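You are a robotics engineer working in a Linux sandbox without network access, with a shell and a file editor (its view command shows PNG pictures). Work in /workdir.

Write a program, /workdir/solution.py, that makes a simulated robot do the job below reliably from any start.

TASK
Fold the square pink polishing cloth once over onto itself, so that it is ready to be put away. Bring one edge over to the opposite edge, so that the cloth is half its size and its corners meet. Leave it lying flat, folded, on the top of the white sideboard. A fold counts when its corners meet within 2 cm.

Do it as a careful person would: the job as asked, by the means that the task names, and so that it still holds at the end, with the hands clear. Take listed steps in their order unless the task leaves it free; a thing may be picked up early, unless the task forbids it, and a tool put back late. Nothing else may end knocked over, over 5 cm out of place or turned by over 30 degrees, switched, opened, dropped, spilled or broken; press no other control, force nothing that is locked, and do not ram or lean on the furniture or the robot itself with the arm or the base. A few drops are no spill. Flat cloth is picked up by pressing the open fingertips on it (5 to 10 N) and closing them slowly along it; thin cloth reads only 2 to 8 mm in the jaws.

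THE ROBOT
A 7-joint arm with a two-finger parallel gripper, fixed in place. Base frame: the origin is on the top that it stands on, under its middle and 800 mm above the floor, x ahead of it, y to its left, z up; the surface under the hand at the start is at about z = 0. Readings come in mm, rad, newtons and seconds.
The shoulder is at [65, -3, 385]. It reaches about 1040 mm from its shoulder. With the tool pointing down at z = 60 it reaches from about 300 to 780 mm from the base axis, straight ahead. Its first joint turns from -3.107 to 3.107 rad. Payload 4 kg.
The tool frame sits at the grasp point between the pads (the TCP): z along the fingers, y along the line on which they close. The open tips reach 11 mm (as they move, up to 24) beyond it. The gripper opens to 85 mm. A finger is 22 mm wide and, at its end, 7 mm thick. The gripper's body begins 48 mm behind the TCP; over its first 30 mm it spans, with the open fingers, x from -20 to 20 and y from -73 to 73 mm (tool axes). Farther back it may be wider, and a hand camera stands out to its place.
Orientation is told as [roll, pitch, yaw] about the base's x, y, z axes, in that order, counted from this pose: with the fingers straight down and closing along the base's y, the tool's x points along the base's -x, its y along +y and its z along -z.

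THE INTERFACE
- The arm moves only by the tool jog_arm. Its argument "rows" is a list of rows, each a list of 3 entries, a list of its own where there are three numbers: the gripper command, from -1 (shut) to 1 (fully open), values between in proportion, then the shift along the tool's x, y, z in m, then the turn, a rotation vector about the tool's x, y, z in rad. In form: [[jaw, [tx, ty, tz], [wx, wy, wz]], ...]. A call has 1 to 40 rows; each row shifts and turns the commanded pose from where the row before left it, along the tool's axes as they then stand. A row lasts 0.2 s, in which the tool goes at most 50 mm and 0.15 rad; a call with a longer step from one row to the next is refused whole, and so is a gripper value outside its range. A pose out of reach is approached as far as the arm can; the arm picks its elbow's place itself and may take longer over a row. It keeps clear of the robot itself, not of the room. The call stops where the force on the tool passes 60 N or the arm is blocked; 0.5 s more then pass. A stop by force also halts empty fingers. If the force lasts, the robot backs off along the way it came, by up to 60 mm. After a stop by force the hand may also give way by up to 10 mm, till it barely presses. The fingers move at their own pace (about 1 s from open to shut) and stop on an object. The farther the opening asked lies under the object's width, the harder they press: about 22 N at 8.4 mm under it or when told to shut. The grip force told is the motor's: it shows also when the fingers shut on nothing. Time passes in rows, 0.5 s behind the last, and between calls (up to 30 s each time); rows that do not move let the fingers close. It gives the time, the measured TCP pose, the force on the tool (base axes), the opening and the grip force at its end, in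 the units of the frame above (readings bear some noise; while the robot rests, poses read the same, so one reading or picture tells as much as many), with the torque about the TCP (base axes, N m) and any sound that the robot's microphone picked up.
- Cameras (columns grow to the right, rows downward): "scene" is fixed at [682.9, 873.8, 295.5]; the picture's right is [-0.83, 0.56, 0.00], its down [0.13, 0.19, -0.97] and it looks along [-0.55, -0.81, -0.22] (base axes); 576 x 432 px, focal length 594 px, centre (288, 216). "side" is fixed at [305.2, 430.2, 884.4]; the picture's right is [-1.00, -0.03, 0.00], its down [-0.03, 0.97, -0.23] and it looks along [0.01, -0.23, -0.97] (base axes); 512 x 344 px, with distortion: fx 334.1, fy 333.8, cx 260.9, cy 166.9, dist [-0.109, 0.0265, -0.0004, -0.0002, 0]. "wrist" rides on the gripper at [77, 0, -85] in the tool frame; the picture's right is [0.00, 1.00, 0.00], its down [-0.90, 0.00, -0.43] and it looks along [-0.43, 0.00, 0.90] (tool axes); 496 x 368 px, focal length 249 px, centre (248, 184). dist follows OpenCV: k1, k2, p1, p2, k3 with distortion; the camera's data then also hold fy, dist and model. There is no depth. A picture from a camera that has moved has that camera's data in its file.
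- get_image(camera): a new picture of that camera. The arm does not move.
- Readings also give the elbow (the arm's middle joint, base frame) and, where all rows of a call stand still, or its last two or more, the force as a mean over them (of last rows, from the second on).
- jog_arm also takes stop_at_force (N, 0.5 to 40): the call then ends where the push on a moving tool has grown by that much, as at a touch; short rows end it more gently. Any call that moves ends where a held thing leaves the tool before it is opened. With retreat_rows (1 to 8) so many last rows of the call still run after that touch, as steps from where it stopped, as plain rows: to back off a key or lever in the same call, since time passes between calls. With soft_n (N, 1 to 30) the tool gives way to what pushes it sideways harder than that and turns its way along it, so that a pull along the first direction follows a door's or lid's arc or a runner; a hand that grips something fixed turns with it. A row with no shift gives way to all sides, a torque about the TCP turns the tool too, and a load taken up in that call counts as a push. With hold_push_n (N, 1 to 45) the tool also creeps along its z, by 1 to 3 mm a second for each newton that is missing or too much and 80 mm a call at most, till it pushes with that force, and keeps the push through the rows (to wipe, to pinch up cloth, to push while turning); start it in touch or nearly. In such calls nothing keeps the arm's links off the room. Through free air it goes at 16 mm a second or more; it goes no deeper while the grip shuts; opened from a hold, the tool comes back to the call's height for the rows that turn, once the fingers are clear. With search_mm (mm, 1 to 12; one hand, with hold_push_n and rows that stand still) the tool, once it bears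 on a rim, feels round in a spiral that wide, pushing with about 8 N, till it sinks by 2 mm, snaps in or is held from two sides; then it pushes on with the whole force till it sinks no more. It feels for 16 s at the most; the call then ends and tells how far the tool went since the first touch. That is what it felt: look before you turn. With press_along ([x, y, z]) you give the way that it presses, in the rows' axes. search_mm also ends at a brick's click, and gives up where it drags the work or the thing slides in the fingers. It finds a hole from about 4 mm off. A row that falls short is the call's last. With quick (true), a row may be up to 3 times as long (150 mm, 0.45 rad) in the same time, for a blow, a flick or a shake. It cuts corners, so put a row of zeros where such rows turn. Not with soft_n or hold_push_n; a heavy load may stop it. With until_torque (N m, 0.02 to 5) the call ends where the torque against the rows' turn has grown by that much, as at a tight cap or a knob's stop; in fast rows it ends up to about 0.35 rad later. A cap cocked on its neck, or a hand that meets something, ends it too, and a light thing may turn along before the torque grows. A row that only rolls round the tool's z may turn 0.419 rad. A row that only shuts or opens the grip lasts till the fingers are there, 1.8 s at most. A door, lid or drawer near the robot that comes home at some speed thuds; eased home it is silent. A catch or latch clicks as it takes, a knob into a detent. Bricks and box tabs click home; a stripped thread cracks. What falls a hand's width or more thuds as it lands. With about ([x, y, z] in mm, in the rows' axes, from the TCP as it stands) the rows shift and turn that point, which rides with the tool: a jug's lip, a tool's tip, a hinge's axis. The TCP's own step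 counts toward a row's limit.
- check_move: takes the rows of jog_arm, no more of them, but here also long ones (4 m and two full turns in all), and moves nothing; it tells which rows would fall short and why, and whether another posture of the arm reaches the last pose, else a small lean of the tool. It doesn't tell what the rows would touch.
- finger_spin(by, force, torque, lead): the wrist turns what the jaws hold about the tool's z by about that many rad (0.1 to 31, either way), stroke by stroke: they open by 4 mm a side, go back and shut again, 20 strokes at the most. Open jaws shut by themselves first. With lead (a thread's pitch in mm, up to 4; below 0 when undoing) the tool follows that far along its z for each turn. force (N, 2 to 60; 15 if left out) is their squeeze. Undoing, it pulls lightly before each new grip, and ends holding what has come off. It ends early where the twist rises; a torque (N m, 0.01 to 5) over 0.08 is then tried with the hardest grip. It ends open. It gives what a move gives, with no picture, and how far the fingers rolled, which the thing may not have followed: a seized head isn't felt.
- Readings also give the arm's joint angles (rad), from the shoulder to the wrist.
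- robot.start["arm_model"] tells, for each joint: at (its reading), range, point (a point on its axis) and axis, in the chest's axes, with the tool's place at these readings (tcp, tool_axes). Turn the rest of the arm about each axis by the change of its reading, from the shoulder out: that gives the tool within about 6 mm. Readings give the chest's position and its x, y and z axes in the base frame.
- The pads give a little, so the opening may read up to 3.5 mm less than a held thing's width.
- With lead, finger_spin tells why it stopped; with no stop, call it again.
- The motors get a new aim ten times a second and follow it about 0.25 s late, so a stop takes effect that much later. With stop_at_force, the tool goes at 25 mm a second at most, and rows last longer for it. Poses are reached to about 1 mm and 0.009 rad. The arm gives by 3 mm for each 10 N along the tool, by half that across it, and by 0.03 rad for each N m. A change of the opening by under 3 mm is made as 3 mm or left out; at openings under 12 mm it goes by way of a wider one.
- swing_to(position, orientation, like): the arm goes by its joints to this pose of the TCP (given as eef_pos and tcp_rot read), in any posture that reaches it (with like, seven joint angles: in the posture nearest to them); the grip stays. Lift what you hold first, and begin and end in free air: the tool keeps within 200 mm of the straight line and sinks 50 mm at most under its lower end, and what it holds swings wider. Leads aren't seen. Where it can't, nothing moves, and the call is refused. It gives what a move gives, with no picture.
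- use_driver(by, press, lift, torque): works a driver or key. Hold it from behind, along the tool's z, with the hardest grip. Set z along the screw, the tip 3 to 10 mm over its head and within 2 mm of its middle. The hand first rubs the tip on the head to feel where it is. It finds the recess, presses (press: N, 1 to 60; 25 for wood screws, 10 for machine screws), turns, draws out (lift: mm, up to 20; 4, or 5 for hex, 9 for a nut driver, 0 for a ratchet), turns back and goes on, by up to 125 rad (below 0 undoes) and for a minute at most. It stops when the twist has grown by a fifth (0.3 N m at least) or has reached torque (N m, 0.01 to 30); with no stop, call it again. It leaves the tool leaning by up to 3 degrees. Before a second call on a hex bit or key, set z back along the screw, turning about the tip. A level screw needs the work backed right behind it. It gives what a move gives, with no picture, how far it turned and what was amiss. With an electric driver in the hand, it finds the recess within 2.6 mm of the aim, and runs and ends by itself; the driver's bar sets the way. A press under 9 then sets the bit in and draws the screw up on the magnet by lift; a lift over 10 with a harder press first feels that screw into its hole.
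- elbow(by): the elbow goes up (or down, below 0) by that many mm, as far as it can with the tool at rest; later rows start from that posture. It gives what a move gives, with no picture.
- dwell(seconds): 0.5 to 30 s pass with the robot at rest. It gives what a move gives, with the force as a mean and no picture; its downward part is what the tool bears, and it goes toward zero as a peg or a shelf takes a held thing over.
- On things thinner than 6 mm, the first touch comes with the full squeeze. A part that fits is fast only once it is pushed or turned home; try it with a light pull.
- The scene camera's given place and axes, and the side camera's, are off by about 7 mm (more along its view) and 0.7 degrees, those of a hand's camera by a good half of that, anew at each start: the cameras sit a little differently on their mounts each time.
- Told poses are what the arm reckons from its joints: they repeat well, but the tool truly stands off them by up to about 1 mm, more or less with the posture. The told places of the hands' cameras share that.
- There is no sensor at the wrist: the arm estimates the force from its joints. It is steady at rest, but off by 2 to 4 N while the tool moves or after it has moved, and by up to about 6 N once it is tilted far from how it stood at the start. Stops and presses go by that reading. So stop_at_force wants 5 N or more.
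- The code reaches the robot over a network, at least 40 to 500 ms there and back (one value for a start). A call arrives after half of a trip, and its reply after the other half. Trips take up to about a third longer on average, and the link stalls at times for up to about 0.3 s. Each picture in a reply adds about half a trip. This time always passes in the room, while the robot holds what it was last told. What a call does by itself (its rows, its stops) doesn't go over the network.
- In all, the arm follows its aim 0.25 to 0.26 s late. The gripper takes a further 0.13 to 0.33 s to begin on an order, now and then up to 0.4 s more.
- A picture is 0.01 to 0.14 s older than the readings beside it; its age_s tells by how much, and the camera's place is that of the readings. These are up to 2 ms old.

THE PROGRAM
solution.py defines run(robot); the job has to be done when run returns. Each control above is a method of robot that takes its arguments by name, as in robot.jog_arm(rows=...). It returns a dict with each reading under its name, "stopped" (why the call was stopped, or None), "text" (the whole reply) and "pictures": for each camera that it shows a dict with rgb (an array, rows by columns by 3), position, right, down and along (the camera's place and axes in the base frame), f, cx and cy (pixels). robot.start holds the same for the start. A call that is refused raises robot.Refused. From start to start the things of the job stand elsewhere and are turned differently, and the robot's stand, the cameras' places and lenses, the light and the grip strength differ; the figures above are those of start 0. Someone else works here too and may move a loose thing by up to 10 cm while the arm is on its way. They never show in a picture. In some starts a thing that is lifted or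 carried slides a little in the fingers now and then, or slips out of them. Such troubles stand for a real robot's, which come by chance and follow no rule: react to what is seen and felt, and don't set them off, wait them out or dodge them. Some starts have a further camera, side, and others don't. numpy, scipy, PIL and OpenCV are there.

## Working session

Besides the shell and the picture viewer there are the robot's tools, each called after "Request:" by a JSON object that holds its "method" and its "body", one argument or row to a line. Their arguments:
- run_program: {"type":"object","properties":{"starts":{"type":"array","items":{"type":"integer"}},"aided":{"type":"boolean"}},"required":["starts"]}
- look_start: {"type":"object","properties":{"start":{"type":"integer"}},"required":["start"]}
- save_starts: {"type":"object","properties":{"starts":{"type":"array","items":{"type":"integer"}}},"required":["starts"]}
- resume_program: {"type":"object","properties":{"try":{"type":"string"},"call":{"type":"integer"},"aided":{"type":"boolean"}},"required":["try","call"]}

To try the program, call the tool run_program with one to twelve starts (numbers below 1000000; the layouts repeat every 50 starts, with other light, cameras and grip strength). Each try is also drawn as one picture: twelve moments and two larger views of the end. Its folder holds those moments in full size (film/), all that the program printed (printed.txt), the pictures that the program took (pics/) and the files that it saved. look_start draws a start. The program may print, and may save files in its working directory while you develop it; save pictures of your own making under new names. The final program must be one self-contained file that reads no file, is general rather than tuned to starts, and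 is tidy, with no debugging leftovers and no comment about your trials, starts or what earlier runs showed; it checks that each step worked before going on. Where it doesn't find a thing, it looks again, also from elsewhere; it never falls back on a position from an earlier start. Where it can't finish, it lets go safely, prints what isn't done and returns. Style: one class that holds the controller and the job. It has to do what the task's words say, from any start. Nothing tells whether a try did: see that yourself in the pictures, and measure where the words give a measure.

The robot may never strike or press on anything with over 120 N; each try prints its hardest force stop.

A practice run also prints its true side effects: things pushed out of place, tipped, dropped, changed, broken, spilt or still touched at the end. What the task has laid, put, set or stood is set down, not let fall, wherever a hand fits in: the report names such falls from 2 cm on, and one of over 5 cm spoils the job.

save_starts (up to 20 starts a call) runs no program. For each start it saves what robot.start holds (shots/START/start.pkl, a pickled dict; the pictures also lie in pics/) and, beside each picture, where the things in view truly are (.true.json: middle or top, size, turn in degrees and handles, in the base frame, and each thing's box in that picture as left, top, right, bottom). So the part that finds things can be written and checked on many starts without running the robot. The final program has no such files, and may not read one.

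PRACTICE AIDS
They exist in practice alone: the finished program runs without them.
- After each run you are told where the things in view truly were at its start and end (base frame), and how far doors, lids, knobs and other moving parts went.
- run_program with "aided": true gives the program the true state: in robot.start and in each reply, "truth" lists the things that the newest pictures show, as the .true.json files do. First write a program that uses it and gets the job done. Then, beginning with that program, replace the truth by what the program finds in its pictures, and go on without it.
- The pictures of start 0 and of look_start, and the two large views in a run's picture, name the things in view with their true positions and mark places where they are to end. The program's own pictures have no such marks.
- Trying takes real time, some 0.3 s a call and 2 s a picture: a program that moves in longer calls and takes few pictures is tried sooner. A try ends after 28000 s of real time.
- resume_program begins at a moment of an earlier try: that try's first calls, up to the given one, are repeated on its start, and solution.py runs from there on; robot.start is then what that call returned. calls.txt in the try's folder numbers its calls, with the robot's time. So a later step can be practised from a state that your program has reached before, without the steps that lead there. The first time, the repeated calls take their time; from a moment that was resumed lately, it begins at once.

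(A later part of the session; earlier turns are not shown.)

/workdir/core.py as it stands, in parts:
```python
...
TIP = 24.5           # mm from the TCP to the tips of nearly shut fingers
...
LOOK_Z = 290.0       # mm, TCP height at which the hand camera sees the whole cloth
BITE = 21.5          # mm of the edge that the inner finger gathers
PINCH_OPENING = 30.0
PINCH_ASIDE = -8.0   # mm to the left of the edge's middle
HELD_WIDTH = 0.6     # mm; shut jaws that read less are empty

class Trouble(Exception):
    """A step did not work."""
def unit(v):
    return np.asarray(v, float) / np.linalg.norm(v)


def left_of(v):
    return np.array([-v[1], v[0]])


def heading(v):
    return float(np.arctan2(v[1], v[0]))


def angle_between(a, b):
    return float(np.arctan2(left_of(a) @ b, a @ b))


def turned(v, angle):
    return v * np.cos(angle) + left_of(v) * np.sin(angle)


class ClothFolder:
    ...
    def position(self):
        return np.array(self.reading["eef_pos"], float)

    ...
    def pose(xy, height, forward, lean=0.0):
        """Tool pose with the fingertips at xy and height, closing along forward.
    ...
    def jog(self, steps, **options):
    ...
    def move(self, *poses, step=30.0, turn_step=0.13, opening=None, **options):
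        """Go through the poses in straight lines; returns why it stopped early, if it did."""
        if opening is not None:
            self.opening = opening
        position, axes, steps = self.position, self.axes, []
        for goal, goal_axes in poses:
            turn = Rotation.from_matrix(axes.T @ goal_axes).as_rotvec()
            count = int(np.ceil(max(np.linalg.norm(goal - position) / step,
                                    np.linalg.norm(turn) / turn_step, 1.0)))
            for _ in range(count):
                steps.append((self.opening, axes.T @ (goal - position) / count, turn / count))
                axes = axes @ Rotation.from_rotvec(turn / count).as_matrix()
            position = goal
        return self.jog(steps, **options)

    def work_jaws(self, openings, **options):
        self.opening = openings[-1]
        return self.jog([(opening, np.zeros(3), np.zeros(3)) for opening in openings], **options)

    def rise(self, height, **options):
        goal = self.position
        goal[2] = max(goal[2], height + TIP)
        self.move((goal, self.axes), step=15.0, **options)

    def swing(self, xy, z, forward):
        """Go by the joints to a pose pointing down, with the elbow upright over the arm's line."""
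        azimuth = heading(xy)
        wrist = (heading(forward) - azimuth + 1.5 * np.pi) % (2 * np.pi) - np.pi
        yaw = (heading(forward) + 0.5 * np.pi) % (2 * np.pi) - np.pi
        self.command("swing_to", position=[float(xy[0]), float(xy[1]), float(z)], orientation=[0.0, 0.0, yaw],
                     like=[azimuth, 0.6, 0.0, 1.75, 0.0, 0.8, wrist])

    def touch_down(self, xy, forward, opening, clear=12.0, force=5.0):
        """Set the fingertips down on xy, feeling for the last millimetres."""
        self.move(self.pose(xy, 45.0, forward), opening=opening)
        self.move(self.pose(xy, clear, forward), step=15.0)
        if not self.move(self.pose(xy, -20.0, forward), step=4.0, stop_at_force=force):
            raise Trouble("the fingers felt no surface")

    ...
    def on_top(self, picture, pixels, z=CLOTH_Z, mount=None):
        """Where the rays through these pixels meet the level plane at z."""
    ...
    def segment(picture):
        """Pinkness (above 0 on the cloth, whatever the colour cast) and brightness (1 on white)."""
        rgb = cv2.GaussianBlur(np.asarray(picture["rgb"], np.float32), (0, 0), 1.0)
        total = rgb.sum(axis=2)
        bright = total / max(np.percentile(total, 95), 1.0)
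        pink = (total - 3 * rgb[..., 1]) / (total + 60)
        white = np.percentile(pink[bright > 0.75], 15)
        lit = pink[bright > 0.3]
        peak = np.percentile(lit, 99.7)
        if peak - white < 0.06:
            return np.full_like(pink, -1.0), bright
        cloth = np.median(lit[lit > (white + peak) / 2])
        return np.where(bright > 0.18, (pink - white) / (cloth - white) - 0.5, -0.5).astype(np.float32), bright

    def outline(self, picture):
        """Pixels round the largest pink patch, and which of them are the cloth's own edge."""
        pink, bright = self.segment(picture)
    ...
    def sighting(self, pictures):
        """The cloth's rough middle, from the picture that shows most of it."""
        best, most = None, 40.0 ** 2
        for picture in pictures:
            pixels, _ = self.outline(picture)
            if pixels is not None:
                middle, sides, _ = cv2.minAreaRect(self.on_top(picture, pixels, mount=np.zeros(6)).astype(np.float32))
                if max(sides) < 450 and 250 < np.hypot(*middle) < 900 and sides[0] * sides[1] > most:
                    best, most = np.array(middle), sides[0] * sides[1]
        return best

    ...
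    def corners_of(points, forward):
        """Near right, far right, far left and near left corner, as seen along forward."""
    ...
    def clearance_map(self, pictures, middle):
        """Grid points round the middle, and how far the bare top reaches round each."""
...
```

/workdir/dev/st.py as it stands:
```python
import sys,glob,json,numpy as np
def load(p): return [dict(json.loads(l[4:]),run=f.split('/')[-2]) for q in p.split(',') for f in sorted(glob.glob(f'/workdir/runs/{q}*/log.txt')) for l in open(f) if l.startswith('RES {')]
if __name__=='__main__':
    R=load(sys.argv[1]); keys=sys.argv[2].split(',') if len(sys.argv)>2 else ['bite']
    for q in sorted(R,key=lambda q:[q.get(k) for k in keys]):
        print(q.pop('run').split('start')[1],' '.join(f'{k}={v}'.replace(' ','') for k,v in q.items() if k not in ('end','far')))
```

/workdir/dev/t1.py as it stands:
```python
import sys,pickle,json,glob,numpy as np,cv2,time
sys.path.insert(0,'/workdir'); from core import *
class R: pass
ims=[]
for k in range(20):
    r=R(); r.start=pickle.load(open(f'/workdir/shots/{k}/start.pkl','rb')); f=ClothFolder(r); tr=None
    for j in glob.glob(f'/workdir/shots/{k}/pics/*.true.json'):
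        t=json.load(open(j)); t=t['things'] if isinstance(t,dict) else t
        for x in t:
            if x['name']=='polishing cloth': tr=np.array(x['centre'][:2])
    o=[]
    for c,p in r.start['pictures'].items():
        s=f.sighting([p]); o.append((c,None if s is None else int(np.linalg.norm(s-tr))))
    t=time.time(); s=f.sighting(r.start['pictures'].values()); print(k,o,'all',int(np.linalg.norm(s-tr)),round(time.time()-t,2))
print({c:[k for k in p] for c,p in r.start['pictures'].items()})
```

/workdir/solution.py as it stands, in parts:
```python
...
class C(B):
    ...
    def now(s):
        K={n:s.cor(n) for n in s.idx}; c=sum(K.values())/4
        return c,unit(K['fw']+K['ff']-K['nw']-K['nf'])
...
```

```bash
cd /workdir && python3 - <<'E'
s=open('core.py').read()
s=s.replace('''        cloth = np.median(lit[lit > (white + peak) / 2])
        return np.where(bright > 0.18, (pink - white) / (cloth - white) - 0.5, -0.5).astype(np.float32), bright
''','''        cloth = np.median(lit[lit > (white + peak) / 2])
        red = (rgb[..., 0] - rgb[..., 1]) / (total + 60)
        warm = (red > np.percentile(red[bright > 0.75], 15) + 0.005) & (bright > 0.18)
        return np.where(warm, (pink - white) / (cloth - white) - 0.5, -0.5).astype(np.float32), bright
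''')
s=s.replace('''        """The cloth's rough middle, from the picture that shows most of it."""
        best, most = None, 40.0 ** 2
''','''        """The cloth's rough middle, from the picture that shows most of it from above."""
        best, most = None, 20.0 ** 2
''')
s=s.replace('''                if max(sides) < 450 and 250 < np.hypot(*middle) < 900 and sides[0] * sides[1] > most:
                    best, most = np.array(middle), sides[0] * sides[1]
''','''                shown = sides[0] * sides[1] * unit(picture["position"] - np.append(middle, 0.0))[2]
                if max(sides) < 450 and 250 < np.hypot(*middle) < 900 and shown > most:
                    best, most = np.array(middle), shown
''')
s=s.replace('''        position, axes, steps = self.position, self.axes, []
''','''        position, axes, steps = self.position, self.axes, []
''')
s=s.replace('''        return self.jog(steps, **options)

    def work_jaws(self, openings, **options):
        self.opening = openings[-1]
        return self.jog([(opening, np.zeros(3), np.zeros(3)) for opening in openings], **options)
''','''        stopped = self.jog(steps, **options)
        if stopped and "left the tool" in stopped and self.opening > 0:
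            return self.move(poses[-1], step=step, turn_step=turn_step, **options)
        return stopped

    def work_jaws(self, openings, **options):
        self.opening = openings[-1]
        still = np.zeros(3)
        if self.jog([(opening, still, still) for opening in openings], **options):
            self.jog([(self.opening, still, still)] * 4, **options)
''')
s=s.replace('''        yaw = (heading(forward) + 0.5 * np.pi) % (2 * np.pi) - np.pi
''','''        yaw = (heading(forward) + 0.5 * np.pi) % (2 * np.pi) - np.pi
''')
s+='''
    # ---------------------------------------------------------------- finding the cloth

    def search(self):
        """The cloth's rough middle; looks again, from higher up and to the sides, if need be."""
        cameras = list(self.robot.start["pictures"])
        middle = self.sighting(self.robot.start["pictures"].values())
        forward = unit(self.position[:2])
        for turn in (0.0, 0.8, -0.8, 1.6):
            if middle is not None:
                return middle
            self.move(self.pose(self.position[:2], LOOK_Z, turned(forward, turn)), stop_at_force=15)
            middle = self.sighting([self.picture(camera) for camera in cameras])
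        if middle is None:
            raise Trouble("the cloth was not found")
        return middle

    def overview(self, middle, forward):
        """Look down on the whole cloth; returns the picture and the outline on the top."""
        for _ in range(4):
            self.swing(middle, LOOK_Z, forward)
            picture = self.picture()
            pixels, clear = self.outline(picture)
            if pixels is None:
                middle = self.sighting([self.picture(camera) for camera in self.robot.start["pictures"]])
                if middle is None:
                    break
                continue
            points = self.on_top(picture, pixels)
            if clear.mean() > 0.97:
                return picture, points
            corners = self.corners_of(points, forward)
            middle, forward = corners.mean(axis=0), self.direction_of(corners)
        raise Trouble("the cloth could not be seen whole")

    def survey(self, middle):
        """Measure the cloth from three views, which also give the hand camera's error."""
        forward = unit(middle)
        for _ in range(3):
            whole, points = self.overview(middle, forward)
            corners = self.corners_of(points, unit(middle))
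            middle, forward = corners.mean(axis=0), self.direction_of(corners)
            self.swing(middle, LOOK_Z, -forward)
            reverse = self.picture()
            self.swing(middle, LOOK_Z, forward)
            self.move(self.pose(corners[[0, 3]].mean(axis=0), 90.0, forward))
            close = self.picture()
            if self.calibrate([whole, reverse, close]) < 2.5:
                return self.on_top(whole, self.outline(whole)[0]), [whole, reverse]
        raise Trouble("the views of the cloth do not agree")

    @staticmethod
    def direction_of(corners):
        """The way from the near edge to the far one."""
        return unit(left_of(corners[0] + corners[1] - corners[2] - corners[3]))

    def edge_along(self, points, origin, forward, lateral, side):
        """How far ahead of origin the near (side -1) or far (side 1) edge lies, in a lateral band."""
        ahead, aside = (points - origin) @ forward, (points - origin) @ left_of(forward)
        band = ahead[(aside > lateral[0]) & (aside < lateral[1])]
        if len(band) < 5:
            return None
        return float(np.median(band[side * band > (side * band).max() - 15]))

    def visible_edge(self):
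        """The part of the cloth's outline that the hand camera sees now."""
        picture = self.picture()
        pixels, clear = self.outline(picture)
        return np.zeros((0, 2)) if pixels is None else self.on_top(picture, pixels[clear])

    def unmoved(self, points):
        seen = self.visible_edge()
        if len(seen) < 30:
            return False
        return np.percentile(np.linalg.norm(seen[::3, None] - points[None], axis=2).min(axis=1), 70) < 4.0

    # ---------------------------------------------------------------- the job

    def make_room(self, points, pictures):
        """Slide the cloth to where the hand has room to fold it away from the robot."""
        corners = self.corners_of(points, unit(points.mean(axis=0)))
        middle, forward = corners.mean(axis=0), self.direction_of(corners)
        grid, clearance = self.clearance_map(pictures, middle)
        cost = (np.linalg.norm(grid - middle, axis=-1) + 4 * np.maximum(ROOM - clearance, 0)
                + 4 * np.maximum(abs(np.linalg.norm(grid, axis=-1) - 535) - 55, 0))
        goal = grid.reshape(-1, 2)[np.argmin(cost)]
        turn = angle_between(forward, unit(goal))
        if abs(turn) < 0.4:
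            turn = 0.0
        self.note("room", middle, goal, turn, clearance[90, 90])
        if np.linalg.norm(goal - middle) < 20 and not turn:
            return False
        self.touch_down(middle, forward, 70.0)
        self.move(self.pose(goal, self.position[2] - TIP, turned(forward, turn)), step=10.0, turn_step=0.08,
                  hold_push_n=5)
        self.rise(60.0)
        return True

    def pinch_edge(self, points):
        """Pinch up the middle of the near edge; returns the spot, or None if the cloth has moved."""
        corners = self.corners_of(points, unit(points.mean(axis=0)))
        forward = self.direction_of(corners)
        spot = corners[[0, 3]].mean(axis=0) + PINCH_ASIDE * left_of(forward)
        self.move(self.pose(spot, 70.0, forward), opening=PINCH_OPENING)
        seen = self.visible_edge()
        edge = self.edge_along(seen, spot, forward, (-11, 11), -1)
        self.note("edge", edge, self.edge_along(points, spot, forward, (-11, 11), -1))
        edge = self.edge_along(points, spot, forward, (-11, 11), -1)
        spot = spot + forward * (edge + BITE - PINCH_OPENING / 2)
        self.touch_down(spot, forward, PINCH_OPENING)
        if not self.unmoved(points):
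            self.rise(60.0)
            return None
        self.note("pinch", spot, forward)
        self.work_jaws([PINCH_OPENING] * 3 + list(np.linspace(PINCH_OPENING, 0, 8)) + [0.0] * 3, hold_push_n=6)
        return spot, forward

    def carry(self, spot, forward, waypoints):
        self.move(*[self.pose(spot + forward * ahead, height, forward, lean) for ahead, height, lean in waypoints],
                  step=8.0)
        return self.holding

    def fold_over(self, spot, forward, size):
        self.carry(spot, forward, [(8, 12, 20), (30, 14, 40), (55, 14, 40)])
        self.picture()
        self.note("flip", spot, forward)
        self.carry(spot, forward, [(85, 16, 35), (125, 16, 20), (size - 65, 14, 0)])
        far = self.edge_along(self.visible_edge(), spot, forward, (-40, 60), 1)
        self.note("far", far)
        self.carry(spot, forward, [(far - 9, 6, 0)])
        self.work_jaws([PINCH_OPENING] * 3)
        self.rise(40.0)
        self.note("laid", spot, forward)
        return spot + forward * far

    def pat(self, xy, forward):
        self.move(self.pose(self.position[:2], 32.0, forward), self.pose(xy, 32.0, forward),
                  self.pose(xy, 18.0, forward), opening=0.0)
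        self.move(self.pose(xy, -10.0, forward), step=4.0, stop_at_force=6)
        self.rise(32.0)

    def smooth(self, grip, forward, size):
        self.pat(grip - 9 * forward, forward)
        for aside in (0, -50, -100, 50, 100):
            self.pat(grip - 110 * forward + (aside - PINCH_ASIDE) * left_of(forward), forward)

    def note(self, *what):
        pass

    def run(self):
        middle = self.search()
        for _ in range(4):
            points, pictures = self.survey(middle)
            self.note("survey", points)
            middle = points.mean(axis=0)
            if self.make_room(points, pictures):
                middle = self.position[:2]
                continue
            pinched = self.pinch_edge(points)
            if pinched:
                break
        spot, forward = pinched
        size = np.sqrt(cv2.contourArea(points.astype(np.float32)))
        grip = self.fold_over(spot, forward, size)
        self.smooth(grip, forward, size)
        self.overview(grip - 60 * forward - PINCH_ASIDE * left_of(forward), forward)
        self.note("end", spot, forward)
'''
s=s.replace('''HELD_WIDTH = 0.6 ''','''ROOM = 175.0         # mm of bare top wanted round the cloth's middle
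HELD_WIDTH = 0.6 ''')
open('core.py','w').write(s)
E
cat > dev/tail.py <<'E'


import json
_log=open('log.txt','w')
def log(*a):
    _log.write(' '.join(str(x) for x in a)+'\n'); _log.flush()
class Dev(ClothFolder):
    truth=None; res={}
    def see(self,o):
        t=o.get('truth')
        if t:
            t=t['things'] if isinstance(t,dict) else t
            for x in t:
                if x['name']=='polishing cloth': self.truth=x
    def command(self,control,**a):
        try: return super().command(control,**a)
        finally:
            o=self.reading; e=o['elbow']; log(' ',control,'t',o['clock'],o['eef_pos'],o['tcp_rot'],'w',o['width'],'ev %.0f'%((e[1]-e[0])*.707),(o['stopped'] or '')[:70])
    def picture(self,camera='wrist'):
        o=self.robot.get_image(camera=camera); self.see(o)
        if self.truth: log('  pic',camera,np.array(self.truth['own_corners']).round().astype(int).tolist(),self.truth['top_z'],self.truth['lies_open'])
        return o['pictures'][camera]
    def calibrate(self,p):
        r=super().calibrate(p); log('calib',round(r,2),self.mount.round(4).tolist()); return r
    def rel(self,g,u):
        C=np.array(self.truth['own_corners']); return [[round((c[:2]-g)@u),round((c[:2]-g)@left_of(u)),round(c[2])] for c in C[[2,1,3,0]]]
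    def note(self,what,*a):
        q=self.res
        if what!='survey': log('NOTE',what,*[np.round(x,2).tolist() if x is not None else None for x in a])
        if not self.truth: return
        C=np.array(self.truth['own_corners'])[:,:2]
        if what=='survey':
            K=self.corners_of(a[0],unit(a[0].mean(0))); q['cerr']=(K-C[[2,3,0,1]]).mean(0).round(1).tolist(); q['at']=C.mean(0).round().tolist(); log('survey',(K-C[[2,3,0,1]]).round(1).tolist())
        if what=='pinch':
            g,u=a; m=(C[1]+C[2])/2-7.5*u; q['bite']=round((g-m)@u+PINCH_OPENING/2,1); q['off']=round((g-m)@left_of(u),1); self.g=g; self.u=u
        if what=='flip': q['w']=self.reading['width']; q['B']=self.rel(*a)[:2]
        if what=='far': q['farerr']=round(a[0]-((C[0]+C[3])/2-self.g)@self.u,1)
        if what in('laid','end'):
            if what=='laid': self.picture()
            r=np.array(self.rel(self.g,self.u)); q[what]=(r[:2,:2]-r[2:,:2]).tolist()+[self.truth['top_z'],self.truth['lies_open']]
def run(robot):
    d=Dev(robot); d.see(robot.start)
    try: d.run()
    finally: d.res['t']=d.reading['clock']; log('RES',json.dumps(d.res))
E
python3 dev/t1.py; cat core.py dev/tail.py > solution.py
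```

```text
0 [('scene', 15), ('wrist', 2), ('side', 11)] all 11 0.05
1 [('scene', 27), ('wrist', 4), ('side', 1)] all 1 0.05
2 [('scene', 32), ('wrist', 6), ('side', 2)] all 2 0.05
3 [('scene', 26), ('wrist', 7), ('side', 3)] all 3 0.05
4 [('scene', 36), ('wrist', 5), ('side', 7)] all 7 0.05
5 [('scene', 36), ('wrist', 6), ('side', 6)] all 6 0.05
6 [('scene', 4), ('wrist', 10), ('side', 6)] all 6 0.04
7 [('scene', 13), ('wrist', 66), ('side', 4)] all 4 0.04
8 [('scene', 7), ('wrist', 58), ('side', 9)] all 9 0.03
9 [('scene', 57), ('wrist', 1), ('side', 4)] all 4 0.04
10 [('scene', 5), ('wrist', 15), ('side', 10)] all 10 0.04
11 [('scene', 16), ('wrist', 6), ('side', 6)] all 6 0.04
12 [('scene', 9), ('wrist', 30), ('side', 3)] all 3 0.03
13 [('scene', 17), ('wrist', 21), ('side', 6)] all 6 0.04
14 [('scene', 12), ('wrist', 5), ('side', 4)] all 4 0.03
15 [('scene', 16), ('wrist', 8), ('side', 7)] all 8 0.04
16 [('scene', 28), ('wrist', 33), ('side', 6)] all 6 0.03
17 [('scene', 16), ('wrist', 6), ('side', 9)] all 9 0.04
18 [('scene', 11), ('wrist', 10), ('side', 8)] all 8 0.04
19 [('scene', 9), ('wrist', 11), ('side', 0)] all 0 0.04
{'scene': ['position', 'right', 'down', 'along', 'f', 'cx', 'cy', 'age_s', 'rgb'], 'wrist': ['position', 'right', 'down', 'along', 'f', 'cx', 'cy', 'age_s', 'rgb'], 'side': ['position', 'right', 'down', 'along', 'f', 'cx', 'cy', 'fy', 'dist', 'model', 'age_s', 'rgb']}
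```

Request:
{"method": "run_program", "body": {
  "starts": [13,14,16,17,18,7,0,1],
  "aided": true
}}

```text
start 13: the program ran to its end; ended at 81 s after 42 calls; force stops 0; side effects: none; picture: runs/025_start13/film.png
truly, at the start (base frame, mm): polishing cloth middle [439.0, 309.0, 1.0], its own corners [[432.0, 484.0, 1.0], [268.0, 309.0, 1.0], [443.0, 142.0, 1.0], [606.0, 317.0, 1.0]], 100% lying open; sideboard top top [406.0, 301.0, 0.0], turned -135.0 degrees; top sideboard drawer middle [359.0, 348.0, -170.0], slid to 0.0 (shut 0.0, open 308.0)
truly, at the end (base frame, mm): polishing cloth middle [472.0, 342.0, 2.0], its own corners [[430.0, 473.0, 1.0], [427.0, 470.0, 3.0], [594.0, 300.0, 3.0], [593.0, 295.0, 1.0]], 51% lying open; sideboard top top [406.0, 301.0, 0.0], turned -135.0 degrees; top right findings cabinet drawer middle [700.0, 438.0, 248.0], slid to 0.0 (shut 0.0, open 125.0); second right findings cabinet drawer middle [700.0, 438.0, 175.0], slid to 0.0 (shut 0.0, open 125.0); third right findings cabinet drawer middle [700.0, 438.0, 102.0], slid to 0.0 (shut 0.0, open 125.0); second third findings cabinet drawer middle [768.0, 507.0, 175.0], slid to 0.0 (shut 0.0, open 125.0); bottom right findings cabinet drawer middle [700.0, 438.0, 29.0], slid to 0.0 (shut 0.0, open 125.0); third third findings cabinet drawer middle [768.0, 507.0, 102.0], slid to 0.0 (shut 0.0, open 125.0); bottom third findings cabinet drawer middle [768.0, 507.0, 29.0], slid to 0.0 (shut 0.0, open 125.0)
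truly, parts that move: top sideboard drawer slides from 0 (shut) to 308 (open) mm: 0 at the start, 0 to 0 on the way, 0 at the end; top right findings cabinet drawer slides from 0 (shut) to 125 (open) mm: 0 at the start, 0 to 0 on the way, 0 at the end; second right findings cabinet drawer slides from 0 (shut) to 125 (open) mm: 0 at the start, 0 to 0 on the way, 0 at the end; third right findings cabinet drawer slides from 0 (shut) to 125 (open) mm: 0 at the start, 0 to 0 on the way, 0 at the end; bottom right findings cabinet drawer slides from 0 (shut) to 125 (open) mm: 0 at the start, 0 to 0 on the way, 0 at the end; second third findings cabinet drawer slides from 0 (shut) to 125 (open) mm: 0 at the start, 0 to 0 on the way, 0 at the end; third third findings cabinet drawer slides from 0 (shut) to 125 (open) mm: 0 at the start, 0 to 0 on the way, 0 at the end; bottom third findings cabinet drawer slides from 0 (shut) to 125 (open) mm: 0 at the start, 0 to 0 on the way, 0 at the end

start 14: the program ran to its end; ended at 98 s after 44 calls; force stops 0; side effects: none; picture: runs/025_start14/film.png
truly, at the start (base frame, mm): polishing cloth middle [439.0, 309.0, 1.0], its own corners [[432.0, 484.0, 1.0], [268.0, 309.0, 1.0], [443.0, 142.0, 1.0], [606.0, 317.0, 1.0]], 100% lying open; sideboard top top [406.0, 301.0, 0.0], turned -135.0 degrees
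truly, at the end (base frame, mm): polishing cloth middle [473.0, 343.0, 2.0], its own corners [[430.0, 474.0, 1.0], [429.0, 470.0, 3.0], [595.0, 300.0, 4.0], [595.0, 297.0, 1.0]], 52% lying open; sideboard top top [406.0, 301.0, 0.0], turned -135.0 degrees; top right findings cabinet drawer middle [700.0, 438.0, 248.0], slid to 0.0 (shut 0.0, open 125.0); second right findings cabinet drawer middle [700.0, 438.0, 175.0], slid to 0.0 (shut 0.0, open 125.0); third right findings cabinet drawer middle [700.0, 438.0, 102.0], slid to 0.0 (shut 0.0, open 125.0); top third findings cabinet drawer middle [768.0, 507.0, 248.0], slid to 0.0 (shut 0.0, open 125.0); second third findings cabinet drawer middle [768.0, 507.0, 175.0], slid to 0.0 (shut 0.0, open 125.0); bottom right findings cabinet drawer middle [700.0, 438.0, 29.0], slid to 0.0 (shut 0.0, open 125.0); third third findings cabinet drawer middle [768.0, 507.0, 102.0], slid to 0.0 (shut 0.0, open 125.0); bottom third findings cabinet drawer middle [768.0, 507.0, 29.0], slid to 0.0 (shut 0.0, open 125.0)
truly, parts that move: top right findings cabinet drawer slides from 0 (shut) to 125 (open) mm: 0 at the start, 0 to 0 on the way, 0 at the end; second right findings cabinet drawer slides from 0 (shut) to 125 (open) mm: 0 at the start, 0 to 0 on the way, 0 at the end; third right findings cabinet drawer slides from 0 (shut) to 125 (open) mm: 0 at the start, 0 to 0 on the way, 0 at the end; top third findings cabinet drawer slides from 0 (shut) to 125 (open) mm: 0 at the start, 0 to 0 on the way, 0 at the end; bottom right findings cabinet drawer slides from 0 (shut) to 125 (open) mm: 0 at the start, 0 to 0 on the way, 0 at the end; second third findings cabinet drawer slides from 0 (shut) to 125 (open) mm: 0 at the start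, 0 to 0 on the way, 0 at the end; third third findings cabinet drawer slides from 0 (shut) to 125 (open) mm: 0 at the start, 0 to 0 on the way, 0 at the end; top sideboard drawer slides from 0 (shut) to 308 (open) mm: 0 at the start, 0 to 0 on the way, 0 at the end

start 16: the program ran to its end; ended at 83 s after 44 calls; force stops 0; side effects: none; picture: runs/025_start16/film.png
truly, at the start (base frame, mm): polishing cloth middle [474.0, 344.0, 1.0], its own corners [[467.0, 519.0, 1.0], [304.0, 345.0, 1.0], [479.0, 178.0, 1.0], [642.0, 352.0, 1.0]], 100% lying open; sideboard top top [441.0, 337.0, 0.0], turned -135.0 degrees
truly, at the end (base frame, mm): polishing cloth middle [509.0, 382.0, 2.0], its own corners [[466.0, 513.0, 1.0], [465.0, 509.0, 3.0], [630.0, 338.0, 3.0], [629.0, 334.0, 1.0]], 51% lying open; sideboard top top [441.0, 337.0, 0.0], turned -135.0 degrees; top right findings cabinet drawer middle [735.0, 473.0, 248.0], slid to 0.0 (shut 0.0, open 125.0); second right findings cabinet drawer middle [735.0, 473.0, 175.0], slid to 0.0 (shut 0.0, open 125.0); third right findings cabinet drawer middle [735.0, 473.0, 102.0], slid to 0.0 (shut 0.0, open 125.0); top third findings cabinet drawer middle [804.0, 542.0, 248.0], slid to 0.0 (shut 0.0, open 125.0); second third findings cabinet drawer middle [804.0, 542.0, 175.0], slid to 0.0 (shut 0.0, open 125.0); bottom right findings cabinet drawer middle [735.0, 473.0, 29.0], slid to 0.0 (shut 0.0, open 125.0); third third findings cabinet drawer middle [804.0, 542.0, 102.0], slid to 0.0 (shut 0.0, open 125.0); bottom third findings cabinet drawer middle [804.0, 542.0, 29.0], slid to 0.0 (shut 0.0, open 125.0)
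truly, parts that move: top right findings cabinet drawer slides from 0 (shut) to 125 (open) mm: 0 at the start, 0 to 0 on the way, 0 at the end; second right findings cabinet drawer slides from 0 (shut) to 125 (open) mm: 0 at the start, 0 to 0 on the way, 0 at the end; third right findings cabinet drawer slides from 0 (shut) to 125 (open) mm: 0 at the start, 0 to 0 on the way, 0 at the end; top third findings cabinet drawer slides from 0 (shut) to 125 (open) mm: 0 at the start, 0 to 0 on the way, 0 at the end; bottom right findings cabinet drawer slides from 0 (shut) to 125 (open) mm: 0 at the start, 0 to 0 on the way, 0 at the end; second third findings cabinet drawer slides from 0 (shut) to 125 (open) mm: 0 at the start, 0 to 0 on the way, 0 at the end; third third findings cabinet drawer slides from 0 (shut) to 125 (open) mm: 0 at the start, 0 to 0 on the way, 0 at the end; top sideboard drawer slides from 0 (shut) to 308 (open) mm: 0 at the start, 0 to 0 on the way, 0 at the end

start 17: the program ran to its end; ended at 78 s after 44 calls; force stops 0; side effects: none; picture: runs/025_start17/film.png
truly, at the start (base frame, mm): polishing cloth middle [439.0, 309.0, 1.0], its own corners [[431.0, 484.0, 1.0], [268.0, 309.0, 1.0], [443.0, 143.0, 1.0], [606.0, 317.0, 1.0]], 100% lying open; sideboard top top [406.0, 301.0, 0.0], turned -135.0 degrees
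truly, at the end (base frame, mm): polishing cloth middle [472.0, 344.0, 2.0], its own corners [[428.0, 475.0, 1.0], [424.0, 467.0, 3.0], [595.0, 302.0, 4.0], [593.0, 298.0, 1.0]], 52% lying open; sideboard top top [406.0, 301.0, 0.0], turned -135.0 degrees; top right findings cabinet drawer middle [700.0, 438.0, 248.0], slid to 0.0 (shut 0.0, open 125.0); second right findings cabinet drawer middle [700.0, 438.0, 175.0], slid to 0.0 (shut 0.0, open 125.0); third right findings cabinet drawer middle [700.0, 438.0, 102.0], slid to 0.0 (shut 0.0, open 125.0); top third findings cabinet drawer middle [768.0, 507.0, 248.0], slid to 0.0 (shut 0.0, open 125.0); second third findings cabinet drawer middle [768.0, 507.0, 175.0], slid to 0.0 (shut 0.0, open 125.0); bottom right findings cabinet drawer middle [700.0, 438.0, 29.0], slid to 0.0 (shut 0.0, open 125.0); third third findings cabinet drawer middle [768.0, 507.0, 102.0], slid to 0.0 (shut 0.0, open 125.0); bottom third findings cabinet drawer middle [768.0, 507.0, 29.0], slid to 0.0 (shut 0.0, open 125.0); top second findings cabinet drawer middle [837.0, 575.0, 248.0], slid to 0.0 (shut 0.0, open 125.0); second second findings cabinet drawer middle [837.0, 575.0, 175.0], slid to 0.0 (shut 0.0, open 125.0)
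truly, parts that move: top right findings cabinet drawer slides from 0 (shut) to 125 (open) mm: 0 at the start, 0 to 0 on the way, 0 at the end; second right findings cabinet drawer slides from 0 (shut) to 125 (open) mm: 0 at the start, 0 to 0 on the way, 0 at the end; third right findings cabinet drawer slides from 0 (shut) to 125 (open) mm: 0 at the start, 0 to 0 on the way, 0 at the end; top third findings cabinet drawer slides from 0 (shut) to 125 (open) mm: 0 at the start, 0 to 0 on the way, 0 at the end; bottom right findings cabinet drawer slides from 0 (shut) to 125 (open) mm: 0 at the start, 0 to 0 on the way, 0 at the end; second third findings cabinet drawer slides from 0 (shut) to 125 (open) mm: 0 at the start, 0 to 0 on the way, 0 at the end; third third findings cabinet drawer slides from 0 (shut) to 125 (open) mm: 0 at the start, 0 to 0 on the way, 0 at the end; top sideboard drawer slides from 0 (shut) to 308 (open) mm: 0 at the start, 0 to 0 on the way, 0 at the end

start 18: the program ran to its end; ended at 83 s after 42 calls; force stops 0; side effects: none; picture: runs/025_start18/film.png
truly, at the start (base frame, mm): polishing cloth middle [474.0, 344.0, 1.0], its own corners [[467.0, 519.0, 1.0], [304.0, 345.0, 1.0], [479.0, 178.0, 1.0], [642.0, 352.0, 1.0]], 100% lying open; sideboard top top [441.0, 337.0, 0.0], turned -135.0 degrees
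truly, at the end (base frame, mm): polishing cloth middle [510.0, 379.0, 2.0], its own corners [[463.0, 509.0, 1.0], [464.0, 507.0, 3.0], [633.0, 338.0, 4.0], [631.0, 335.0, 1.0]], 52% lying open; sideboard top top [441.0, 337.0, 0.0], turned -135.0 degrees; top right findings cabinet drawer middle [735.0, 474.0, 248.0], slid to 0.0 (shut 0.0, open 125.0); second right findings cabinet drawer middle [735.0, 474.0, 175.0], slid to 0.0 (shut 0.0, open 125.0); third right findings cabinet drawer middle [735.0, 474.0, 102.0], slid to 0.0 (shut 0.0, open 125.0); top third findings cabinet drawer middle [803.0, 542.0, 248.0], slid to 0.0 (shut 0.0, open 125.0); second third findings cabinet drawer middle [803.0, 542.0, 175.0], slid to 0.0 (shut 0.0, open 125.0); bottom right findings cabinet drawer middle [735.0, 474.0, 29.0], slid to 0.0 (shut 0.0, open 125.0); third third findings cabinet drawer middle [803.0, 542.0, 102.0], slid to 0.0 (shut 0.0, open 125.0); bottom third findings cabinet drawer middle [803.0, 542.0, 29.0], slid to 0.0 (shut 0.0, open 125.0); top second findings cabinet drawer middle [872.0, 611.0, 248.0], slid to 0.0 (shut 0.0, open 125.0); second second findings cabinet drawer middle [872.0, 611.0, 175.0], slid to 0.0 (shut 0.0, open 125.0)
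truly, parts that move: top right findings cabinet drawer slides from 0 (shut) to 125 (open) mm: 0 at the start, 0 to 0 on the way, 0 at the end; second right findings cabinet drawer slides from 0 (shut) to 125 (open) mm: 0 at the start, 0 to 0 on the way, 0 at the end; third right findings cabinet drawer slides from 0 (shut) to 125 (open) mm: 0 at the start, 0 to 0 on the way, 0 at the end; top third findings cabinet drawer slides from 0 (shut) to 125 (open) mm: 0 at the start, 0 to 0 on the way, 0 at the end; bottom right findings cabinet drawer slides from 0 (shut) to 125 (open) mm: 0 at the start, 0 to 0 on the way, 0 at the end; second third findings cabinet drawer slides from 0 (shut) to 125 (open) mm: 0 at the start, 0 to 0 on the way, 0 at the end; third third findings cabinet drawer slides from 0 (shut) to 125 (open) mm: 0 at the start, 0 to 0 on the way, 0 at the end; top sideboard drawer slides from 0 (shut) to 308 (open) mm: 0 at the start, 0 to 0 on the way, 0 at the end

start 7: the program ran to its end; ended at 87 s after 44 calls; force stops 0; side effects: none; picture: runs/025_start7/film.png
truly, at the start (base frame, mm): polishing cloth middle [439.0, 309.0, 1.0], its own corners [[432.0, 484.0, 1.0], [268.0, 309.0, 1.0], [443.0, 142.0, 1.0], [606.0, 317.0, 1.0]], 100% lying open; sideboard top top [406.0, 301.0, 0.0], turned -135.0 degrees; top sideboard drawer middle [359.0, 348.0, -170.0], slid to 0.0 (shut 0.0, open 308.0)
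truly, at the end (base frame, mm): polishing cloth middle [471.0, 344.0, 2.0], its own corners [[426.0, 474.0, 1.0], [424.0, 470.0, 3.0], [593.0, 303.0, 4.0], [592.0, 299.0, 1.0]], 51% lying open; sideboard top top [406.0, 301.0, 0.0], turned -135.0 degrees; top right findings cabinet drawer middle [700.0, 438.0, 248.0], slid to 0.0 (shut 0.0, open 125.0); second right findings cabinet drawer middle [700.0, 438.0, 175.0], slid to 0.0 (shut 0.0, open 125.0); third right findings cabinet drawer middle [700.0, 438.0, 102.0], slid to 0.0 (shut 0.0, open 125.0); top third findings cabinet drawer middle [768.0, 507.0, 248.0], slid to 0.0 (shut 0.0, open 125.0); second third findings cabinet drawer middle [768.0, 507.0, 175.0], slid to 0.0 (shut 0.0, open 125.0); bottom right findings cabinet drawer middle [700.0, 438.0, 29.0], slid to 0.0 (shut 0.0, open 125.0); third third findings cabinet drawer middle [768.0, 507.0, 102.0], slid to 0.0 (shut 0.0, open 125.0); bottom third findings cabinet drawer middle [768.0, 507.0, 29.0], slid to 0.0 (shut 0.0, open 125.0); top second findings cabinet drawer middle [837.0, 575.0, 248.0], slid to 0.0 (shut 0.0, open 125.0); second second findings cabinet drawer middle [837.0, 575.0, 175.0], slid to 0.0 (shut 0.0, open 125.0)
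truly, parts that move: top sideboard drawer slides from 0 (shut) to 308 (open) mm: 0 at the start, 0 to 0 on the way, 0 at the end; top right findings cabinet drawer slides from 0 (shut) to 125 (open) mm: 0 at the start, 0 to 0 on the way, 0 at the end; second right findings cabinet drawer slides from 0 (shut) to 125 (open) mm: 0 at the start, 0 to 0 on the way, 0 at the end; third right findings cabinet drawer slides from 0 (shut) to 125 (open) mm: 0 at the start, 0 to 0 on the way, 0 at the end; top third findings cabinet drawer slides from 0 (shut) to 125 (open) mm: 0 at the start, 0 to 0 on the way, 0 at the end; bottom right findings cabinet drawer slides from 0 (shut) to 125 (open) mm: 0 at the start, 0 to 0 on the way, 0 at the end; second third findings cabinet drawer slides from 0 (shut) to 125 (open) mm: 0 at the start, 0 to 0 on the way, 0 at the end; third third findings cabinet drawer slides from 0 (shut) to 125 (open) mm: 0 at the start, 0 to 0 on the way, 0 at the end

start 0: the program ran to its end; ended at 86 s after 44 calls; force stops 0; side effects: none; picture: runs/025_start0/film.png
truly, at the start (base frame, mm): polishing cloth middle [403.0, 273.0, 1.0], its own corners [[396.0, 448.0, 1.0], [233.0, 274.0, 1.0], [408.0, 107.0, 1.0], [571.0, 282.0, 1.0]], 100% lying open; sideboard top top [370.0, 266.0, 0.0], turned -135.0 degrees; top sideboard drawer middle [324.0, 313.0, -170.0], slid to 0.0 (shut 0.0, open 308.0)
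truly, at the end (base frame, mm): polishing cloth middle [437.0, 311.0, 2.0], its own corners [[391.0, 441.0, 1.0], [392.0, 438.0, 3.0], [559.0, 268.0, 4.0], [559.0, 267.0, 1.0]], 52% lying open; sideboard top top [370.0, 266.0, 0.0], turned -135.0 degrees; top right findings cabinet drawer middle [664.0, 403.0, 248.0], slid to 0.0 (shut 0.0, open 125.0); second right findings cabinet drawer middle [664.0, 403.0, 175.0], slid to 0.0 (shut 0.0, open 125.0); third right findings cabinet drawer middle [664.0, 403.0, 102.0], slid to 0.0 (shut 0.0, open 125.0); top third findings cabinet drawer middle [733.0, 472.0, 248.0], slid to 0.0 (shut 0.0, open 125.0); second third findings cabinet drawer middle [733.0, 472.0, 175.0], slid to 0.0 (shut 0.0, open 125.0); bottom right findings cabinet drawer middle [664.0, 403.0, 29.0], slid to 0.0 (shut 0.0, open 125.0); third third findings cabinet drawer middle [733.0, 472.0, 102.0], slid to 0.0 (shut 0.0, open 125.0); bottom third findings cabinet drawer middle [733.0, 472.0, 29.0], slid to 0.0 (shut 0.0, open 125.0); top second findings cabinet drawer middle [801.0, 540.0, 248.0], slid to 0.0 (shut 0.0, open 125.0); second second findings cabinet drawer middle [801.0, 540.0, 175.0], slid to 0.0 (shut 0.0, open 125.0)
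truly, parts that move: top sideboard drawer slides from 0 (shut) to 308 (open) mm: 0 at the start, 0 to 0 on the way, 0 at the end; top right findings cabinet drawer slides from 0 (shut) to 125 (open) mm: 0 at the start, 0 to 0 on the way, 0 at the end; second right findings cabinet drawer slides from 0 (shut) to 125 (open) mm: 0 at the start, 0 to 0 on the way, 0 at the end; third right findings cabinet drawer slides from 0 (shut) to 125 (open) mm: 0 at the start, 0 to 0 on the way, 0 at the end; top third findings cabinet drawer slides from 0 (shut) to 125 (open) mm: 0 at the start, 0 to 0 on the way, 0 at the end; bottom right findings cabinet drawer slides from 0 (shut) to 125 (open) mm: 0 at the start, 0 to 0 on the way, 0 at the end; second third findings cabinet drawer slides from 0 (shut) to 125 (open) mm: 0 at the start, 0 to 0 on the way, 0 at the end; third third findings cabinet drawer slides from 0 (shut) to 125 (open) mm: 0 at the start, 0 to 0 on the way, 0 at the end

start 1: the program ran to its end; ended at 84 s after 42 calls; force stops 0; side effects: none; picture: runs/025_start1/film.png
truly, at the start (base frame, mm): polishing cloth middle [474.0, 344.0, 1.0], its own corners [[467.0, 519.0, 1.0], [304.0, 345.0, 1.0], [479.0, 178.0, 1.0], [642.0, 352.0, 1.0]], 100% lying open; sideboard top top [441.0, 337.0, 0.0], turned -135.0 degrees; top sideboard drawer middle [394.0, 383.0, -170.0], slid to 0.0 (shut 0.0, open 308.0); second right findings cabinet drawer middle [735.0, 474.0, 175.0], slid to 0.0 (shut 0.0, open 125.0); top right findings cabinet drawer middle [735.0, 474.0, 248.0], slid to 0.0 (shut 0.0, open 125.0); third right findings cabinet drawer middle [735.0, 474.0, 102.0], slid to 0.0 (shut 0.0, open 125.0)
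truly, at the end (base frame, mm): polishing cloth middle [510.0, 381.0, 2.0], its own corners [[463.0, 510.0, 1.0], [463.0, 508.0, 3.0], [634.0, 341.0, 4.0], [632.0, 336.0, 1.0]], 52% lying open; sideboard top top [441.0, 337.0, 0.0], turned -135.0 degrees; top right findings cabinet drawer middle [735.0, 474.0, 248.0], slid to 0.0 (shut 0.0, open 125.0); second right findings cabinet drawer middle [735.0, 474.0, 175.0], slid to 0.0 (shut 0.0, open 125.0); third right findings cabinet drawer middle [735.0, 474.0, 102.0], slid to 0.0 (shut 0.0, open 125.0); top third findings cabinet drawer middle [803.0, 542.0, 248.0], slid to 0.0 (shut 0.0, open 125.0); second third findings cabinet drawer middle [803.0, 542.0, 175.0], slid to 0.0 (shut 0.0, open 125.0); bottom right findings cabinet drawer middle [735.0, 474.0, 29.0], slid to 0.0 (shut 0.0, open 125.0); third third findings cabinet drawer middle [803.0, 542.0, 102.0], slid to 0.0 (shut 0.0, open 125.0); bottom third findings cabinet drawer middle [803.0, 542.0, 29.0], slid to 0.0 (shut 0.0, open 125.0); top second findings cabinet drawer middle [872.0, 611.0, 248.0], slid to 0.0 (shut 0.0, open 125.0); second second findings cabinet drawer middle [872.0, 611.0, 175.0], slid to 0.0 (shut 0.0, open 125.0)
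truly, parts that move: top sideboard drawer slides from 0 (shut) to 308 (open) mm: 0 at the start, 0 to 0 on the way, 0 at the end; second right findings cabinet drawer slides from 0 (shut) to 125 (open) mm: 0 at the start, 0 to 0 on the way, 0 at the end; top right findings cabinet drawer slides from 0 (shut) to 125 (open) mm: 0 at the start, 0 to 0 on the way, 0 at the end; third right findings cabinet drawer slides from 0 (shut) to 125 (open) mm: 0 at the start, 0 to 0 on the way, 0 at the end; top third findings cabinet drawer slides from 0 (shut) to 125 (open) mm: 0 at the start, 0 to 0 on the way, 0 at the end; bottom right findings cabinet drawer slides from 0 (shut) to 125 (open) mm: 0 at the start, 0 to 0 on the way, 0 at the end; second third findings cabinet drawer slides from 0 (shut) to 125 (open) mm: 0 at the start, 0 to 0 on the way, 0 at the end; third third findings cabinet drawer slides from 0 (shut) to 125 (open) mm: 0 at the start, 0 to 0 on the way, 0 at the end
```

```bash
cd /workdir && python3 dev/st.py 025 bite; grep -h -E "calib|NOTE (room|edge)|^survey" runs/025*/log.txt | cut -c1-150; for r in runs/025*; do grep -o "ev -\?[0-9]*" $r/log.txt | sort -k2 -n | head -1; done; cat runs/025_start16/printed.txt
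```

```text
13 cerr=[-1.4,0.0] at=[437.0,313.0] bite=21.0 off=-6.0 w=1.6 B=[[75,-108,7],[75,120,2]] farerr=-1.6 laid=[[4,3],[-8,-2],18.0,0.51] t=81.1
16 cerr=[-1.4,-0.8] at=[473.0,348.0] bite=21.5 off=-7.4 w=1.6 B=[[73,-105,5],[72,122,2]] farerr=-1.8 laid=[[3,3],[-4,-3],16.0,0.51] t=82.8
1 cerr=[0.5,-0.7] at=[473.0,348.0] bite=22.5 off=-8.9 w=1.4 B=[[74,-103,4],[72,121,2]] farerr=-0.6 laid=[[6,2],[-2,-3],14.0,0.51] t=84.0
18 cerr=[-0.1,-0.7] at=[473.0,348.0] bite=22.5 off=-8.1 w=1.8 B=[[72,-106,5],[74,121,2]] farerr=-0.7 laid=[[3,2],[-1,-3],14.0,0.51] t=83.1
0 cerr=[-0.6,0.2] at=[402.0,278.0] bite=22.7 off=-6.5 w=2.0 B=[[70,-108,6],[70,116,2]] farerr=-1.2 laid=[[2,2],[-4,-3],16.0,0.51] t=85.7
17 cerr=[0.8,0.2] at=[437.0,313.0] bite=23.5 off=-7.8 w=1.6 B=[[73,-106,7],[57,118,34]] farerr=-0.6 laid=[[3,1],[-18,-6],26.0,0.51] t=77.8
14 cerr=[1.2,-0.7] at=[437.0,313.0] bite=23.6 off=-8.8 w=1.6 B=[[74,-104,4],[70,121,2]] farerr=-0.5 laid=[[2,2],[-4,-4],15.0,0.51] t=98.0
7 cerr=[0.4,0.2] at=[437.0,313.0] bite=24.0 off=-8.4 w=1.6 B=[[73,-106,5],[71,121,2]] farerr=-0.6 laid=[[3,3],[-7,-1],18.0,0.51] t=86.5
calib 0.36 [-0.6422, -0.3804, 13.9276, -0.0055, -0.0014, -0.0009]
survey [[-1.3, 3.4], [-2.8, -2.0], [0.4, -1.2], [1.3, 0.8]]
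NOTE room [401.38, 278.0] [401.38, 278.0] 0.0 189.0
NOTE edge -7.81 -7.76
calib 0.41 [3.0712, -1.1369, 2.0582, -0.0012, -0.0004, -0.0028]
survey [[1.2, 2.2], [-2.3, -0.6], [0.5, -3.5], [2.6, -0.9]]
NOTE room [473.5, 347.82] [473.5, 347.82] 0.0 189.0
NOTE edge -8.03 -8.36
calib 0.49 [-1.1245, -2.8726, 1.6184, -0.0064, 0.0022, -0.0021]
survey [[-0.4, 2.8], [-3.6, -1.0], [-2.1, -2.8], [0.5, 1.1]]
NOTE room [435.84, 313.01] [435.84, 313.01] 0.0 189.0
NOTE edge -8.51 -8.73
calib 0.44 [2.9172, 3.5965, 9.9311, -0.0002, -0.0064, 0.0022]
survey [[1.1, 2.8], [-2.2, -1.5], [2.0, -4.2], [3.9, 0.1]]
NOTE room [438.44, 312.29] [438.44, 312.29] 0.0 189.0
NOTE edge -7.99 -8.16
calib 0.45 [-0.488, 2.5083, -1.1396, -0.0035, 0.0008, 0.0036]
survey [[-1.2, 2.7], [-4.8, -1.3], [-1.0, -3.8], [1.4, -0.7]]
NOTE room [471.63, 347.72] [471.63, 347.72] 0.0 188.88999938964844
NOTE edge -8.13 -8.29
calib 0.52 [1.5925, 3.5901, 6.4679, 0.0037, 0.0008, -0.0007]
survey [[0.6, 2.1], [-1.3, -1.1], [1.0, -2.4], [2.8, 2.0]]
NOTE room [437.75, 313.4] [437.75, 313.4] 0.0 189.0
NOTE edge -7.96 -8.09
calib 0.46 [1.3807, -1.8844, -6.4175, -0.0094, -0.0, -0.0013]
survey [[-0.4, 2.1], [-2.9, -0.4], [0.1, -3.3], [2.7, -1.1]]
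NOTE room [472.87, 347.84] [472.87, 347.84] 0.0 189.0
NOTE edge -7.42 -8.03
calib 0.72 [-2.1981, 2.6368, 0.7472, -0.004, -0.0075, 0.0027]
survey [[1.0, 4.1], [-3.0, 0.3], [-0.4, -4.3], [3.9, 0.8]]
NOTE room [437.63, 313.21] [437.63, 313.21] 0.0 185.97999572753906
NOTE edge -8.32 -8.09
ev -175
ev -143
ev -172
ev -174
ev -140
ev -177
ev -141
ev -175
```

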